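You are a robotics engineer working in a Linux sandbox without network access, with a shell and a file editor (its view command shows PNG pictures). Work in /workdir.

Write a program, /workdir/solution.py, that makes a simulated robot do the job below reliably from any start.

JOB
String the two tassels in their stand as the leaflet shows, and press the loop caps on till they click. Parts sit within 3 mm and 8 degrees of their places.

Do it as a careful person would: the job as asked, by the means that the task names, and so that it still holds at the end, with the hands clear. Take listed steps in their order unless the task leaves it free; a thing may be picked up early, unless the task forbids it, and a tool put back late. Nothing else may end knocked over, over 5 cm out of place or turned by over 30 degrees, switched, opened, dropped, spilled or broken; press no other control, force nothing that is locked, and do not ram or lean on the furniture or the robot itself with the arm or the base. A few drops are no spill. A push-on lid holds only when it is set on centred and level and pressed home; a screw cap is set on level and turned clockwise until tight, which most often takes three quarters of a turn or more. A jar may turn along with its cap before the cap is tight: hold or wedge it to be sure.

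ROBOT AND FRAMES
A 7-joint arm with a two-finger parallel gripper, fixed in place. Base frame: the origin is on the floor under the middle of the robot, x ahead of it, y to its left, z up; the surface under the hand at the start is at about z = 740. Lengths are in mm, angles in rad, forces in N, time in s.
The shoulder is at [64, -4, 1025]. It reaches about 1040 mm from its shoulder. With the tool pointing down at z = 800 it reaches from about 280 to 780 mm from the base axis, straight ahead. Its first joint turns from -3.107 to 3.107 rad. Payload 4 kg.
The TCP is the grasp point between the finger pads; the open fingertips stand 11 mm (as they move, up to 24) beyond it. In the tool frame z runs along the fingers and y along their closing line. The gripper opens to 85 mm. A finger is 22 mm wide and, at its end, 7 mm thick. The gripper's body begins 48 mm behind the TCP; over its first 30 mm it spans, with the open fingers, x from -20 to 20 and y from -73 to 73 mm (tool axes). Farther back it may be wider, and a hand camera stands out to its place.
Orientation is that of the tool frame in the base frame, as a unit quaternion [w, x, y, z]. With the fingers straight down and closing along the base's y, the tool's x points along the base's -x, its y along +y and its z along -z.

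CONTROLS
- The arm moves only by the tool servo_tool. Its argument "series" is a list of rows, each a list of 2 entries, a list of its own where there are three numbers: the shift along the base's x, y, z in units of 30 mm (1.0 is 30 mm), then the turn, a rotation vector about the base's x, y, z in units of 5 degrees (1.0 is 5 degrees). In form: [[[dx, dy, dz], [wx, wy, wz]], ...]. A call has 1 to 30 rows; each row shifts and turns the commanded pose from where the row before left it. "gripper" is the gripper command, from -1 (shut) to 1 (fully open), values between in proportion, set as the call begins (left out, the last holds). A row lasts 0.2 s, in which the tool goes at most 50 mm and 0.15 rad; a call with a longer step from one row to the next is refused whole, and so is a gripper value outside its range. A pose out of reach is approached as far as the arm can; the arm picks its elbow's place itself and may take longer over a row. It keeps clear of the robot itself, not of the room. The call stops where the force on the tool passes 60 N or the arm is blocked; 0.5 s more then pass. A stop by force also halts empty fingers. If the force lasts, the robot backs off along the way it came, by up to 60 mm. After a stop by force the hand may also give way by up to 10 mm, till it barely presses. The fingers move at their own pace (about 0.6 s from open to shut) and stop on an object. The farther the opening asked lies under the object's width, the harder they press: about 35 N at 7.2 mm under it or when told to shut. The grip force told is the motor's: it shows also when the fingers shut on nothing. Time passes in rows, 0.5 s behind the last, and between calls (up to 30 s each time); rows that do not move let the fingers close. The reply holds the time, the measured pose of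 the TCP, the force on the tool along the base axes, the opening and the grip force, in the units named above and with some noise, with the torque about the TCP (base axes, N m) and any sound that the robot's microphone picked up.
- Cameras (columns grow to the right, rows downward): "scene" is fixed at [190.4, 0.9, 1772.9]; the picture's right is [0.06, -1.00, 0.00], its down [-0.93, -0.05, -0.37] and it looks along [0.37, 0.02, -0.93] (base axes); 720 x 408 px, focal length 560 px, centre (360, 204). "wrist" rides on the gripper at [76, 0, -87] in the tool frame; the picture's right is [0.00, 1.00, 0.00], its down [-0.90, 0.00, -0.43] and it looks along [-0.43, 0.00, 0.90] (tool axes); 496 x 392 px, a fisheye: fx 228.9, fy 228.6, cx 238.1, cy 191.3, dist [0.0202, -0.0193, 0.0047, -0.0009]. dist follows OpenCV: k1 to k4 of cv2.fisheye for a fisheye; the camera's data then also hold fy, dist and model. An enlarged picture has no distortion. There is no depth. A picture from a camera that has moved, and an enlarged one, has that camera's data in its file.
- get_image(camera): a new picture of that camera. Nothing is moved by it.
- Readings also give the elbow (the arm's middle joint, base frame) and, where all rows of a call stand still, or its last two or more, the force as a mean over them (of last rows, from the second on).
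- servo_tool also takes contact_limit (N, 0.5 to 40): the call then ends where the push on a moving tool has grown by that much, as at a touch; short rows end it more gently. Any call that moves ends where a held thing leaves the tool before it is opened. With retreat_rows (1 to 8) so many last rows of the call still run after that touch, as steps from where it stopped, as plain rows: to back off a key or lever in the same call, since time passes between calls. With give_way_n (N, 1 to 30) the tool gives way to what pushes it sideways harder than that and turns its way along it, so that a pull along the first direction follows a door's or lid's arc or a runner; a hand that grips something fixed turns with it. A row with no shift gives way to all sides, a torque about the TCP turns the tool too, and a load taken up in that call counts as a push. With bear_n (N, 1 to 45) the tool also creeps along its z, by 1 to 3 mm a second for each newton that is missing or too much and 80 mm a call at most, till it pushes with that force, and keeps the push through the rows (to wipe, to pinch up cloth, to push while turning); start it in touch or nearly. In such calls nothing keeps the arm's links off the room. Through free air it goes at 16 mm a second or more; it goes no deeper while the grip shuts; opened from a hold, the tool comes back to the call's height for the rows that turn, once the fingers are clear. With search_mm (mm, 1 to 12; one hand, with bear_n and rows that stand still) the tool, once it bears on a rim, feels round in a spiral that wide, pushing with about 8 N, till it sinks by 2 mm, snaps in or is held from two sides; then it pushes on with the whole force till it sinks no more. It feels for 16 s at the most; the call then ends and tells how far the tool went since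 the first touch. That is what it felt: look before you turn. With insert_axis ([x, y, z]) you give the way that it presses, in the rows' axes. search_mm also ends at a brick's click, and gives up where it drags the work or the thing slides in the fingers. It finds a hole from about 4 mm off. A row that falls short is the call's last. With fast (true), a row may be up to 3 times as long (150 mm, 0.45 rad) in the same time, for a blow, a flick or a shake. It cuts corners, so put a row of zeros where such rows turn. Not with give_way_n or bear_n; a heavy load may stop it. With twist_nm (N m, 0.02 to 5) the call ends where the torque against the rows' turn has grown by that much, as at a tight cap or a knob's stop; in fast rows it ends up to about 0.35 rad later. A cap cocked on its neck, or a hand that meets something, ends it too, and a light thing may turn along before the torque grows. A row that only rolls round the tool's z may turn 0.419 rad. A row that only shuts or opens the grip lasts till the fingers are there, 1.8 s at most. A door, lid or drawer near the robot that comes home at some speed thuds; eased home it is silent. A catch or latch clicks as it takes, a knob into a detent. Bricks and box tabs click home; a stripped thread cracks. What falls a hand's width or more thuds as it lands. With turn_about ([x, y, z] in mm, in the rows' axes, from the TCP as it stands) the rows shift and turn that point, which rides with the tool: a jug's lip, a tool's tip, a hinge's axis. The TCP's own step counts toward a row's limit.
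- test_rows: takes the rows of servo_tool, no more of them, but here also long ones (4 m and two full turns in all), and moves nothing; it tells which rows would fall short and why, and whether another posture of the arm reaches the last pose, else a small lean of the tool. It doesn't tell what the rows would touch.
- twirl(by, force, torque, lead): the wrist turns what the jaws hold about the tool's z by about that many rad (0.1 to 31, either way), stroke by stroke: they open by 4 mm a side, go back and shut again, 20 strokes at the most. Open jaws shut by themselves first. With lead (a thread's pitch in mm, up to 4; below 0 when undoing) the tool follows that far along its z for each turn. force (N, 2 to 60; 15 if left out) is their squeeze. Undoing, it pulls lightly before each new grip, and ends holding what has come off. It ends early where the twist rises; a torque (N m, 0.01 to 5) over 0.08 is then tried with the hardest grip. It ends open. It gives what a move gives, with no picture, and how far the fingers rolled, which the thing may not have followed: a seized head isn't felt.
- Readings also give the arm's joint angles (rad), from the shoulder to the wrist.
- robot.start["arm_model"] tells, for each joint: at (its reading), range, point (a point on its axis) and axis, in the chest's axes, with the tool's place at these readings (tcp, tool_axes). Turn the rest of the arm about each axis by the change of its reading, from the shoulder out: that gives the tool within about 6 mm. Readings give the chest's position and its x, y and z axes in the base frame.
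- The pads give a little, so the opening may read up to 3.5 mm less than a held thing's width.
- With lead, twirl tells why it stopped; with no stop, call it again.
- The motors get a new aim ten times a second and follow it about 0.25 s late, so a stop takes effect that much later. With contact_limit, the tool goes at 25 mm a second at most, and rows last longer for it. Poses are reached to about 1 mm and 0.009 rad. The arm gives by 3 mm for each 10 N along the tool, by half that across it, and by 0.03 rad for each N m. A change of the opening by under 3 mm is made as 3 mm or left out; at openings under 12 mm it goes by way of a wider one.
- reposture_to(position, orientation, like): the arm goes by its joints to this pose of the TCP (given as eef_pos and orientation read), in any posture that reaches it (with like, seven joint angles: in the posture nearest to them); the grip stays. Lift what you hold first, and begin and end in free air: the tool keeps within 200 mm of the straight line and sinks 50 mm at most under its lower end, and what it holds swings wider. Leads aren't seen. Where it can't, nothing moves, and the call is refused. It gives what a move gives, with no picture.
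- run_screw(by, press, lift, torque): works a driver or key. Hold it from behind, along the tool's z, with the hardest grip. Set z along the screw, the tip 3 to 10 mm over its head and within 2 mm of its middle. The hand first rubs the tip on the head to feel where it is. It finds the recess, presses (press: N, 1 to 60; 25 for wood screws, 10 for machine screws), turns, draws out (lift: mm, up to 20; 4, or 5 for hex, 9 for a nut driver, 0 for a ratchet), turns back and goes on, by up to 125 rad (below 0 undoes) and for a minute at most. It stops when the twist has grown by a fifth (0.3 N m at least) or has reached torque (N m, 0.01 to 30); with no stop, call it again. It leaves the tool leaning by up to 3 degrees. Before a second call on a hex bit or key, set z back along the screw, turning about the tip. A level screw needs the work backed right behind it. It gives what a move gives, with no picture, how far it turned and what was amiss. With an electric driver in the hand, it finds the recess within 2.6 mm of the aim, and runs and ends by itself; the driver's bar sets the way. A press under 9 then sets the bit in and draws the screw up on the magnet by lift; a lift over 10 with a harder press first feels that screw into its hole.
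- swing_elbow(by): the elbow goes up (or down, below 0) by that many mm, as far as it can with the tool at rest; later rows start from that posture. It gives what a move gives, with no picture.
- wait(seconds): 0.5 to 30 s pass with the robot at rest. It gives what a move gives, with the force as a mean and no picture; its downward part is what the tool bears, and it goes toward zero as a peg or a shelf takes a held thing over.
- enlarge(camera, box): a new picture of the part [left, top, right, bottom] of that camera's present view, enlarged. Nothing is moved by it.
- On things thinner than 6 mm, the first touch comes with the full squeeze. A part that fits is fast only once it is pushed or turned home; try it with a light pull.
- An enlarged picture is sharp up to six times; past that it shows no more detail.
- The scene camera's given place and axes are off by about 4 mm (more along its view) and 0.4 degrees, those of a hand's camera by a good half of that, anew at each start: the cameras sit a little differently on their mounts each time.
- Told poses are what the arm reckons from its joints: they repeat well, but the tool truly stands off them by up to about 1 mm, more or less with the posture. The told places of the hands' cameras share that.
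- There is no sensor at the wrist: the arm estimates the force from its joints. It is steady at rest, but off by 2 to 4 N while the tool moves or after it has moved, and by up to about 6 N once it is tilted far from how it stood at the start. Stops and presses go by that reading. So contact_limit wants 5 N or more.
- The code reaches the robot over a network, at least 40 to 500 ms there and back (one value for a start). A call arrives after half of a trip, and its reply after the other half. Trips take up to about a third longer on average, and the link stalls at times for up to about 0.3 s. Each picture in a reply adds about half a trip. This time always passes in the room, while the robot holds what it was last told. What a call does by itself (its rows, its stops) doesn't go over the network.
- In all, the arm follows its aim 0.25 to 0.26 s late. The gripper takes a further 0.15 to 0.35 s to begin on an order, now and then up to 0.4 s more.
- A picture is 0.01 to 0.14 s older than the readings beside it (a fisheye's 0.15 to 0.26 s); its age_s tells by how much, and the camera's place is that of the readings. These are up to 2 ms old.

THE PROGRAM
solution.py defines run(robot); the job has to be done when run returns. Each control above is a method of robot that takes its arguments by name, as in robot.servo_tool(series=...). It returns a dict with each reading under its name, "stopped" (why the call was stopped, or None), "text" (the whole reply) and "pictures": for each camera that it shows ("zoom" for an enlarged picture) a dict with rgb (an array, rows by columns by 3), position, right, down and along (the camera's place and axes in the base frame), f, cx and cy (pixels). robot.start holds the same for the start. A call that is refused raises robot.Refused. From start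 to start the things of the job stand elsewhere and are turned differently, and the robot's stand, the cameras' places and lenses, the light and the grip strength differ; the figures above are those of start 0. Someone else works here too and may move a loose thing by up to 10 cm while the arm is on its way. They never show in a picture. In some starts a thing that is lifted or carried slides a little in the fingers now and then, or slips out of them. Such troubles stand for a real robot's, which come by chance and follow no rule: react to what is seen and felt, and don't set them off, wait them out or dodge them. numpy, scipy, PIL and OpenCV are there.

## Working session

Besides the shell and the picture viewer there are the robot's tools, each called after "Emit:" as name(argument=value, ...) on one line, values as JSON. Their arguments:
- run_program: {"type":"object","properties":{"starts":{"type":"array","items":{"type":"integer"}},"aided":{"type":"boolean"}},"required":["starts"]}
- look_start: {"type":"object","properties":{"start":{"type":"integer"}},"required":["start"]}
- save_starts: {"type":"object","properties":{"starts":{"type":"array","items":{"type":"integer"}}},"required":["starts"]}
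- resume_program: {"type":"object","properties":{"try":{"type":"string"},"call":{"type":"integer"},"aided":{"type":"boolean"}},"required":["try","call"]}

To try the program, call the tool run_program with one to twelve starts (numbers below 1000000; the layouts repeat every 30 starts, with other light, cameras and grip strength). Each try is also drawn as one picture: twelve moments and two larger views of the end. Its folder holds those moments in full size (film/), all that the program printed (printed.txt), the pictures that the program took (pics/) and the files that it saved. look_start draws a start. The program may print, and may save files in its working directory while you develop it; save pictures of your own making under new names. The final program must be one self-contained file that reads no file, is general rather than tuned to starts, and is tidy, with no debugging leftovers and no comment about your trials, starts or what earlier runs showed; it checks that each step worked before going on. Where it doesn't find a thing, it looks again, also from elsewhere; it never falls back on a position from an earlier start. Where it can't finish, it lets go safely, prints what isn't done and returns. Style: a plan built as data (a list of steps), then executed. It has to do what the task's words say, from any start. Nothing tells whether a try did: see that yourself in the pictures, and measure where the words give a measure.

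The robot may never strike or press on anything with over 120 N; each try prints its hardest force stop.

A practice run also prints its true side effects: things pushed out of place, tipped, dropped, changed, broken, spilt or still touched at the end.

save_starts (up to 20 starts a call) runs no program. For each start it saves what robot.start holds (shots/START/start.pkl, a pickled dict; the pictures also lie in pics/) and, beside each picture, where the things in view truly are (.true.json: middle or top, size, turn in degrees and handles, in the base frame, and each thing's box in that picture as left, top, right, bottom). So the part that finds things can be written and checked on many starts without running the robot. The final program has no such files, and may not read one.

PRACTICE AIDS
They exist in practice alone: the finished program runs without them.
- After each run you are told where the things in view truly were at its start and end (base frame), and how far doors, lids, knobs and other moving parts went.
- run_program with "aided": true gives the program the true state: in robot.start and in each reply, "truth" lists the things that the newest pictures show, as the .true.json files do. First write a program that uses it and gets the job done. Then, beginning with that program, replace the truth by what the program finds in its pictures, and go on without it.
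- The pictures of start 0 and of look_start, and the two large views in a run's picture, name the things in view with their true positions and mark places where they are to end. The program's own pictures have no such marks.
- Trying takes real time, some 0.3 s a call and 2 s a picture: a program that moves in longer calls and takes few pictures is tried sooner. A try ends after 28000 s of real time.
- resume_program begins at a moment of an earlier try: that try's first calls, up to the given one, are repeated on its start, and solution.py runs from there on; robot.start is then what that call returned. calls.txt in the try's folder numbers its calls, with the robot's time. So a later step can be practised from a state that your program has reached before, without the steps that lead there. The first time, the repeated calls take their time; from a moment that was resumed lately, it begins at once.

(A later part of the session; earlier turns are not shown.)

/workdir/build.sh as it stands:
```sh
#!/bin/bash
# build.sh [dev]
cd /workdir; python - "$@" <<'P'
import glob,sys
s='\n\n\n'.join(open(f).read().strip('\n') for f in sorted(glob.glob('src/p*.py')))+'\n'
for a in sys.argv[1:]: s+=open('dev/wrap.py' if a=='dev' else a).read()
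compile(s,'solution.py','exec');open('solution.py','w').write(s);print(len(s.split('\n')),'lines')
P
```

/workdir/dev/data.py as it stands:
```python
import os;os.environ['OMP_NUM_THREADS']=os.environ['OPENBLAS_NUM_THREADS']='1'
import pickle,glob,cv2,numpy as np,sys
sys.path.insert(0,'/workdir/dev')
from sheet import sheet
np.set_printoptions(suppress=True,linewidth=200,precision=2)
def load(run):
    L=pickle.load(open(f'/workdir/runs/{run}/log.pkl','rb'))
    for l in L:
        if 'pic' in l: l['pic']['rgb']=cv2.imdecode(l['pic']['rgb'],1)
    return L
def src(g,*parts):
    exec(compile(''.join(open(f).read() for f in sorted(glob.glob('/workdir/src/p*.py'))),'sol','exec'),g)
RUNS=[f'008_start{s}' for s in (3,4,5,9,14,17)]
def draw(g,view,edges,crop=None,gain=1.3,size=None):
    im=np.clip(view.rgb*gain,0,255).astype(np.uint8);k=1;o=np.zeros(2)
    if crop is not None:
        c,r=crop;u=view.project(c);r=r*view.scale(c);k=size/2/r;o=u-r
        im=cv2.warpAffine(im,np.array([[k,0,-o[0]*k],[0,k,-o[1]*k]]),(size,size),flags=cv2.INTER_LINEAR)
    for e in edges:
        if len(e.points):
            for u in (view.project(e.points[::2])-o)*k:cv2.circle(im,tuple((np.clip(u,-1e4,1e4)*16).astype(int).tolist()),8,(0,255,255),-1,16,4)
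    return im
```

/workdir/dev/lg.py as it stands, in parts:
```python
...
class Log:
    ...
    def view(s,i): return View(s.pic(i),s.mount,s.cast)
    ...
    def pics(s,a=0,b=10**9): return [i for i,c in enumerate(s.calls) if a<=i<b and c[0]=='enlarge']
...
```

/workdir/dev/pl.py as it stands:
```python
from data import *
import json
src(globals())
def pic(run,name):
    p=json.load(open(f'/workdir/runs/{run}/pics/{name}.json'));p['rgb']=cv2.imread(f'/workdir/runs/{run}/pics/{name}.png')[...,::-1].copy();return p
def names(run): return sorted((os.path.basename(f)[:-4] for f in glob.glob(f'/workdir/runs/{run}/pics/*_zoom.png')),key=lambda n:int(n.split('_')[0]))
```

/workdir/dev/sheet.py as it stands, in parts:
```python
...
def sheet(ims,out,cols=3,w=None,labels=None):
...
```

View /tmp/leaf.png

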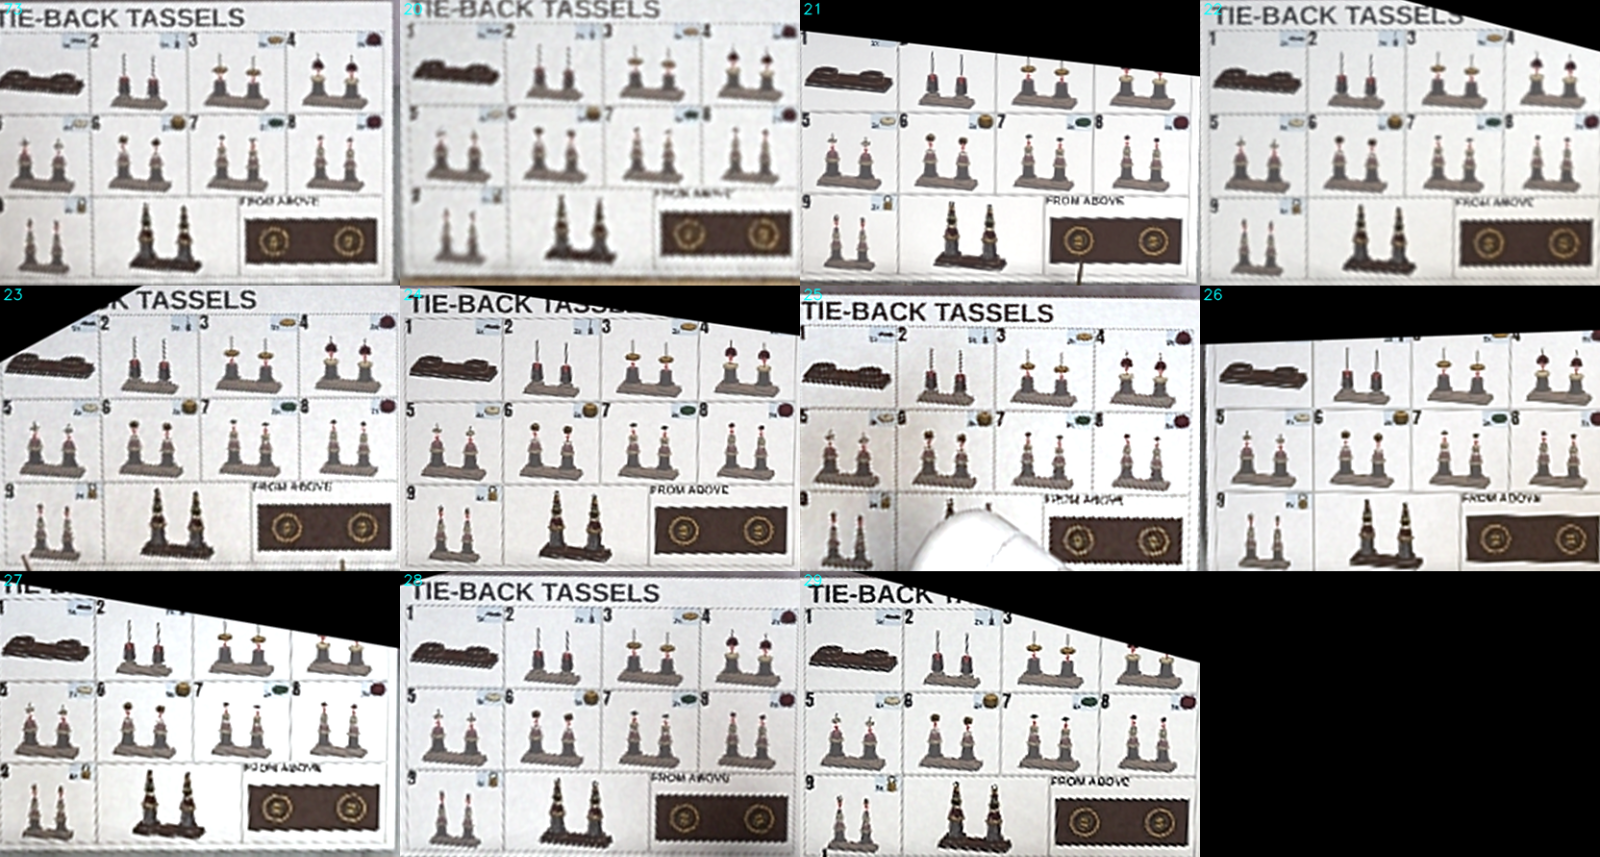

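```bash
cd /workdir; ./build.sh dev
```

```text
1854 lines
```

Emit:
run_program(starts=[20,21,26], aided=true)

```text
start 20: the program ran to its end; ended at 1236 s after 940 calls; force stops 0; side effects: none; picture: runs/028_start20/film.png
truly, at the start (base frame, mm): tassel skirt middle [675.0, 305.0, 841.0], turned -143.0 degrees; ruff middle [554.0, 312.0, 755.0], turned 158.0 degrees; bell mould middle [462.0, 277.0, 763.0], turned -36.0 degrees; collar middle [722.0, 64.0, 753.0], turned 51.0 degrees; ball mould middle [660.0, 225.0, 762.0], turned -159.0 degrees; disc bead middle [434.0, 89.0, 744.0], turned -89.0 degrees; small bead middle [449.0, 171.0, 757.0], turned 121.0 degrees; tassel skirt middle [578.0, -466.0, 841.0], turned -78.0 degrees; ruff middle [678.0, -259.0, 755.0], turned -23.0 degrees; bell mould middle [364.0, -306.0, 755.0], turned -55.0 degrees; collar middle [444.0, -532.0, 751.0], turned 26.0 degrees; ball mould middle [685.0, -368.0, 762.0], turned -6.0 degrees; disc bead middle [678.0, -50.0, 753.0], turned -30.0 degrees; small bead middle [383.0, -245.0, 748.0], turned 138.0 degrees; loop cap middle [699.0, 138.0, 757.0], turned -120.0 degrees; loop cap middle [699.0, -419.0, 757.0], turned 27.0 degrees
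truly, at the end (base frame, mm): tassel skirt middle [524.0, -50.0, 861.0], turned 136.0 degrees; ruff middle [524.0, -179.0, 847.0], turned 108.0 degrees; bell mould middle [524.0, -180.0, 868.0], turned -67.0 degrees; collar middle [524.0, -51.0, 887.0], turned 17.0 degrees; ball mould middle [524.0, -50.0, 905.0], turned 149.0 degrees; disc bead middle [524.0, -180.0, 923.0], turned -109.0 degrees; small bead middle [524.0, -51.0, 936.0], turned 41.0 degrees; tassel skirt middle [524.0, -180.0, 861.0], turned -6.0 degrees; ruff middle [523.0, -50.0, 847.0], turned -3.0 degrees; bell mould middle [524.0, -50.0, 868.0], turned 25.0 degrees; collar middle [525.0, -180.0, 887.0], turned -176.0 degrees; ball mould middle [525.0, -180.0, 905.0], turned 5.0 degrees; disc bead middle [525.0, -50.0, 923.0], turned -31.0 degrees; small bead middle [524.0, -180.0, 936.0], turned -153.0 degrees; loop cap middle [524.0, -50.0, 961.0], turned 90.0 degrees; loop cap middle [524.0, -179.0, 961.0], turned 90.0 degrees
Both tassels are strung, and both caps have clicked.

start 21: the program ran to its end; ended at 1193 s after 1022 calls; force stops 0; side effects: none; picture: runs/028_start21/film.png
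truly, at the start (base frame, mm): tassel skirt middle [748.0, 199.0, 841.0], turned 5.0 degrees; ruff middle [525.0, 443.0, 755.0], turned -175.0 degrees; bell mould middle [683.0, 405.0, 763.0], turned 169.0 degrees; collar middle [685.0, 329.0, 753.0], turned -121.0 degrees; ball mould middle [755.0, 446.0, 762.0], turned -153.0 degrees; disc bead middle [751.0, 133.0, 753.0], turned 138.0 degrees; small bead middle [524.0, 313.0, 757.0], turned 176.0 degrees; tassel skirt middle [766.0, 46.0, 841.0], turned -14.0 degrees; ruff middle [693.0, -275.0, 755.0], turned 49.0 degrees; bell mould middle [585.0, -110.0, 763.0], turned -69.0 degrees; collar middle [709.0, -100.0, 753.0], turned -151.0 degrees; ball mould middle [644.0, -2.0, 762.0], turned 8.0 degrees; disc bead middle [742.0, -177.0, 753.0], turned -38.0 degrees; small bead middle [452.0, -19.0, 748.0], turned 99.0 degrees; loop cap middle [691.0, 475.0, 757.0], turned 124.0 degrees; loop cap middle [758.0, -131.0, 757.0], turned -177.0 degrees
truly, at the end (base frame, mm): tassel skirt middle [574.0, 199.0, 861.0], turned -26.0 degrees; ruff middle [574.0, 199.0, 847.0], turned 165.0 degrees; bell mould middle [574.0, 198.0, 868.0], turned 158.0 degrees; collar middle [575.0, 198.0, 887.0], turned -130.0 degrees; ball mould middle [573.0, 70.0, 905.0], turned -161.0 degrees; disc bead middle [574.0, 199.0, 923.0], turned -156.0 degrees; small bead middle [574.0, 199.0, 936.0], turned 174.0 degrees; tassel skirt middle [574.0, 70.0, 861.0], turned 35.0 degrees; ruff middle [574.0, 70.0, 847.0], turned 78.0 degrees; bell mould middle [574.0, 70.0, 868.0], turned -49.0 degrees; collar middle [574.0, 70.0, 887.0], turned -132.0 degrees; ball mould middle [574.0, 199.0, 905.0], turned -60.0 degrees; disc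 bead middle [574.0, 71.0, 923.0], turned -73.0 degrees; small bead middle [574.0, 69.0, 936.0], turned 59.0 degrees; loop cap middle [574.0, 70.0, 961.0], turned 90.0 degrees; loop cap middle [574.0, 199.0, 961.0], turned 90.0 degrees
set the left loop cap on: the loop cap caught on its way in
set the left loop cap on: the stem is not clear in the pictures
Both tassels are strung, and both caps have clicked.

start 26: the program ran to its end; ended at 1320 s after 1028 calls; force stops 0; side effects: none; picture: runs/028_start26/film.png
truly, at the start (base frame, mm): tassel skirt middle [690.0, 451.0, 841.0], turned 98.0 degrees; ruff middle [441.0, 254.0, 753.0], turned -65.0 degrees; bell mould middle [617.0, 341.0, 763.0], turned -146.0 degrees; collar middle [386.0, 390.0, 744.0], turned 10.0 degrees; ball mould middle [703.0, 364.0, 762.0], turned -170.0 degrees; disc bead middle [530.0, 443.0, 753.0], turned -78.0 degrees; small bead middle [539.0, 504.0, 757.0], turned -60.0 degrees; tassel skirt middle [562.0, -305.0, 841.0], turned 64.0 degrees; ruff middle [454.0, -326.0, 755.0], turned 157.0 degrees; bell mould middle [719.0, -258.0, 763.0], turned -47.0 degrees; collar middle [376.0, -74.0, 744.0], turned -124.0 degrees; ball mould middle [686.0, -81.0, 762.0], turned -91.0 degrees; disc bead middle [460.0, -198.0, 753.0], turned -116.0 degrees; small bead middle [471.0, -115.0, 757.0], turned -108.0 degrees; loop cap middle [715.0, 164.0, 757.0], turned 101.0 degrees; loop cap middle [733.0, -37.0, 757.0], turned 26.0 degrees
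truly, at the end (base frame, mm): tassel skirt middle [523.0, 149.0, 861.0], turned 31.0 degrees; ruff middle [524.0, 149.0, 847.0], turned -45.0 degrees; bell mould middle [523.0, 149.0, 868.0], turned -157.0 degrees; collar middle [523.0, 19.0, 887.0], turned 23.0 degrees; ball mould middle [523.0, 149.0, 905.0], turned -179.0 degrees; disc bead middle [524.0, 149.0, 923.0], turned -17.0 degrees; small bead middle [523.0, 19.0, 936.0], turned -102.0 degrees; tassel skirt middle [523.0, 19.0, 861.0], turned 146.0 degrees; ruff middle [523.0, 19.0, 847.0], turned -141.0 degrees; bell mould middle [522.0, 19.0, 868.0], turned 1.0 degrees; collar middle [523.0, 149.0, 887.0], turned -22.0 degrees; ball mould middle [524.0, 19.0, 905.0], turned -98.0 degrees; disc bead middle [523.0, 19.0, 923.0], turned -46.0 degrees; small bead middle [523.0, 149.0, 936.0], turned -129.0 degrees; loop cap middle [523.0, 19.0, 961.0], turned -90.0 degrees; loop cap middle [523.0, 150.0, 961.0], turned 90.0 degrees
string the right collar: the collar is no longer where it was
set the left loop cap on: a move was cut short (stopped in row 27: the held thing left the tool; the commanded pose is now the measured one)
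Both tassels are strung, and both caps have clicked.
```

```bash
cd /workdir; cp dev/final_027.py solution.py; for s in 20 21 26; do echo == $s; grep -E -B3 -A2 'FAIL (locate|line_up (no|the .* turned))|measure None|stopped.*force' runs/028_start$s/trace.txt | grep -v low_way | sed 's/stopped servo_tool stopped in//; s/the force on the tool changed.*on the ro*/touch/' | cut -c1-170 | head -32; done
```

```text
== 20
== 21
786   look_at_held slid [ 0.3  0.5 -0.2] turned [-0.2 -3.4  0.3] err [-0.6 -0.9  0.1] tilt 2 yaw 49.0 m 0.9
786   locate_stem [  2.2  59.7 206.3] m 0.64
793   line_up [-0.2  0.1  9.6] hand [-28.9 107.4  -0.3] j [ 1.5  1.4  0.8  1.9 -1.8 -1.1  0.2] F [-4.4, 2.7, -2.2] m 0.94
794    row 5: touch [557.9, 203.9, 962.0] [-5.0, 3.4, -0.6]
795   lower [-0.5 -0.5  3.6] F [-5.3, 4.1, 4.5] m 0.0
807   look_at_held slid [-0.2 -0.5 -0.3] turned [-0.4 -0.   0.5] err [-0.1 -0.3 -0.4] tilt 2 yaw 49.0 m 0.86
807   FAIL locate_stem the stem is not clear in the pictures [0.0, 0.0, 0.0, 0.0, 0.0, 0.0, 0.0, 0.0]
807   FAIL line_up the stem is not clear in the pictures [0.0, 0.0, 0.0, 0.0, 0.0, 0.0, 0.0, 0.0]
809   grasp phi 80.0 spot [ 0. -0. -6.] hand [-25.7 -10.4   0. ] t 0.1 m 0.0
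== 26
278   locate_stem [ -0.9  65.7 203.1] m 1.0
285   line_up [  0.5  -0.5 101.9] hand [22.1 38.3 -0.1] j [-0.4  0.2 -0.8  2.2  0.6  0.2 -0.5] F [-1.7, 1.5, -0.9] m 1.0
286   lower [ 0.   0.6 89.7] F [-0.8, 3.1, -0.8] m 0.0
287    row 18: touch [517.5, 147.5, 885.1] [-0.1, 2.0, -0.6]
287   lower [0.2 0.6 6.2] F [-0.1, 2.0, -0.6] m 0.0
299   inspect ok [-0.6  0.2  0.8] tilt 2.9 twist -0.0 err [-0.  -0.4  0.8] tilt 0 yaw -158.0 m 0.9
--
342   reposture [ 0.1  0.1 -0.   1.6  0.   1.2 -0.1]
349   inspect ok [-0.7 -0.   0.2] tilt 0.1 twist -0.8 err [-0.2 -0.6  0.2] tilt 0 yaw 1.0 m 0.93
349 STEP string the left collar t 457.2 12
358   measure None m 0.0
367   measure [-231.  -160.1   -4.5] tilt 0 err [-0.4 -1.3  0.5] tilt 0 yaw -124.0 m 1.0
367   grasp phi 38.0 spot [-9.  -0.  -2.5] hand [-83.4  38.   -0. ] t 0.2 m 0.0
--
399   lower [-0.3 -0.   2.2] F [0.6, 2.1, 0.3] m 0.0
410   inspect ok [-0.3 -0.  -0.2] tilt 0.1 twist 0.1 err [ 0.4 -0.6 -0.2] tilt 0 yaw -22.0 m 0.95
410 STEP string the right collar t 532.3 10
419   measure None m 0.0
428   measure [-221.5  304.9   -4.5] tilt 0 err [ 0.  -0.4  0.5] tilt 0 yaw 10.0 m 1.0
428   grasp phi 38.0 spot [-9.   0.  -2.5] hand [50.1 38.   0. ] t 0.2 m 0.0
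434   FAIL pick the collar is no longer where it was [0.0, 0.0]
434   FAIL line_up the collar is no longer where it was [1.0, 1.0, 0.0, 0.0]
444   inspect NONE [-0.5 -0.3  0.7] tilt 0.6 twist 0.5 err [   0.  -130.9    0.7] tilt 0 yaw -22.0 m 0.27
453   measure None m 0.0
462   measure [-236.9  222.9   -4.5] tilt 0 err [ 0.4 -0.4  0.5] tilt 0 yaw 3.0 m 1.0
462   grasp phi 38.0 spot [-9.  -0.  -2.5] hand [ 4.8 38.  -0. ] t 0.4 m 0.0
```

```bash
cd /workdir/dev; timeout 300 python - <<'E'
from lg import *
import pl
L=Log('028_start21');ims=[];lab=[]
for i in L.pics(776,807):
    v=L.view(i);ims.append(np.clip(v.rgb*1.2,0,255).astype(np.uint8));lab.append(str(i))
sheet(ims,'/tmp/a.png',6,1500,lab)
N=[n for n in pl.names('027_start26') if 425<int(n.split('_')[0])<880]
ims=[cv2.resize(pl.pic('027_start26',n)['rgb'],(200,200),interpolation=cv2.INTER_AREA) for n in N][:60]
print(len(N))
sheet(ims,'/tmp/b.png',12,1800,[n[:3] for n in N])
E
grep -hE 'line_up \[' ../runs/02[12568]_*/trace.txt | sed 's/.*hand \[//' | awk '{print int($2/10)*10}' | sort -n | uniq -c | tr '\n' ';'
```

```text
118
      2 -10;      4 0;      1 10;     13 20;    349 30;      3 40;     69 50;      5 60;     31 70;     11 80;     13 90;      4 100;
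```

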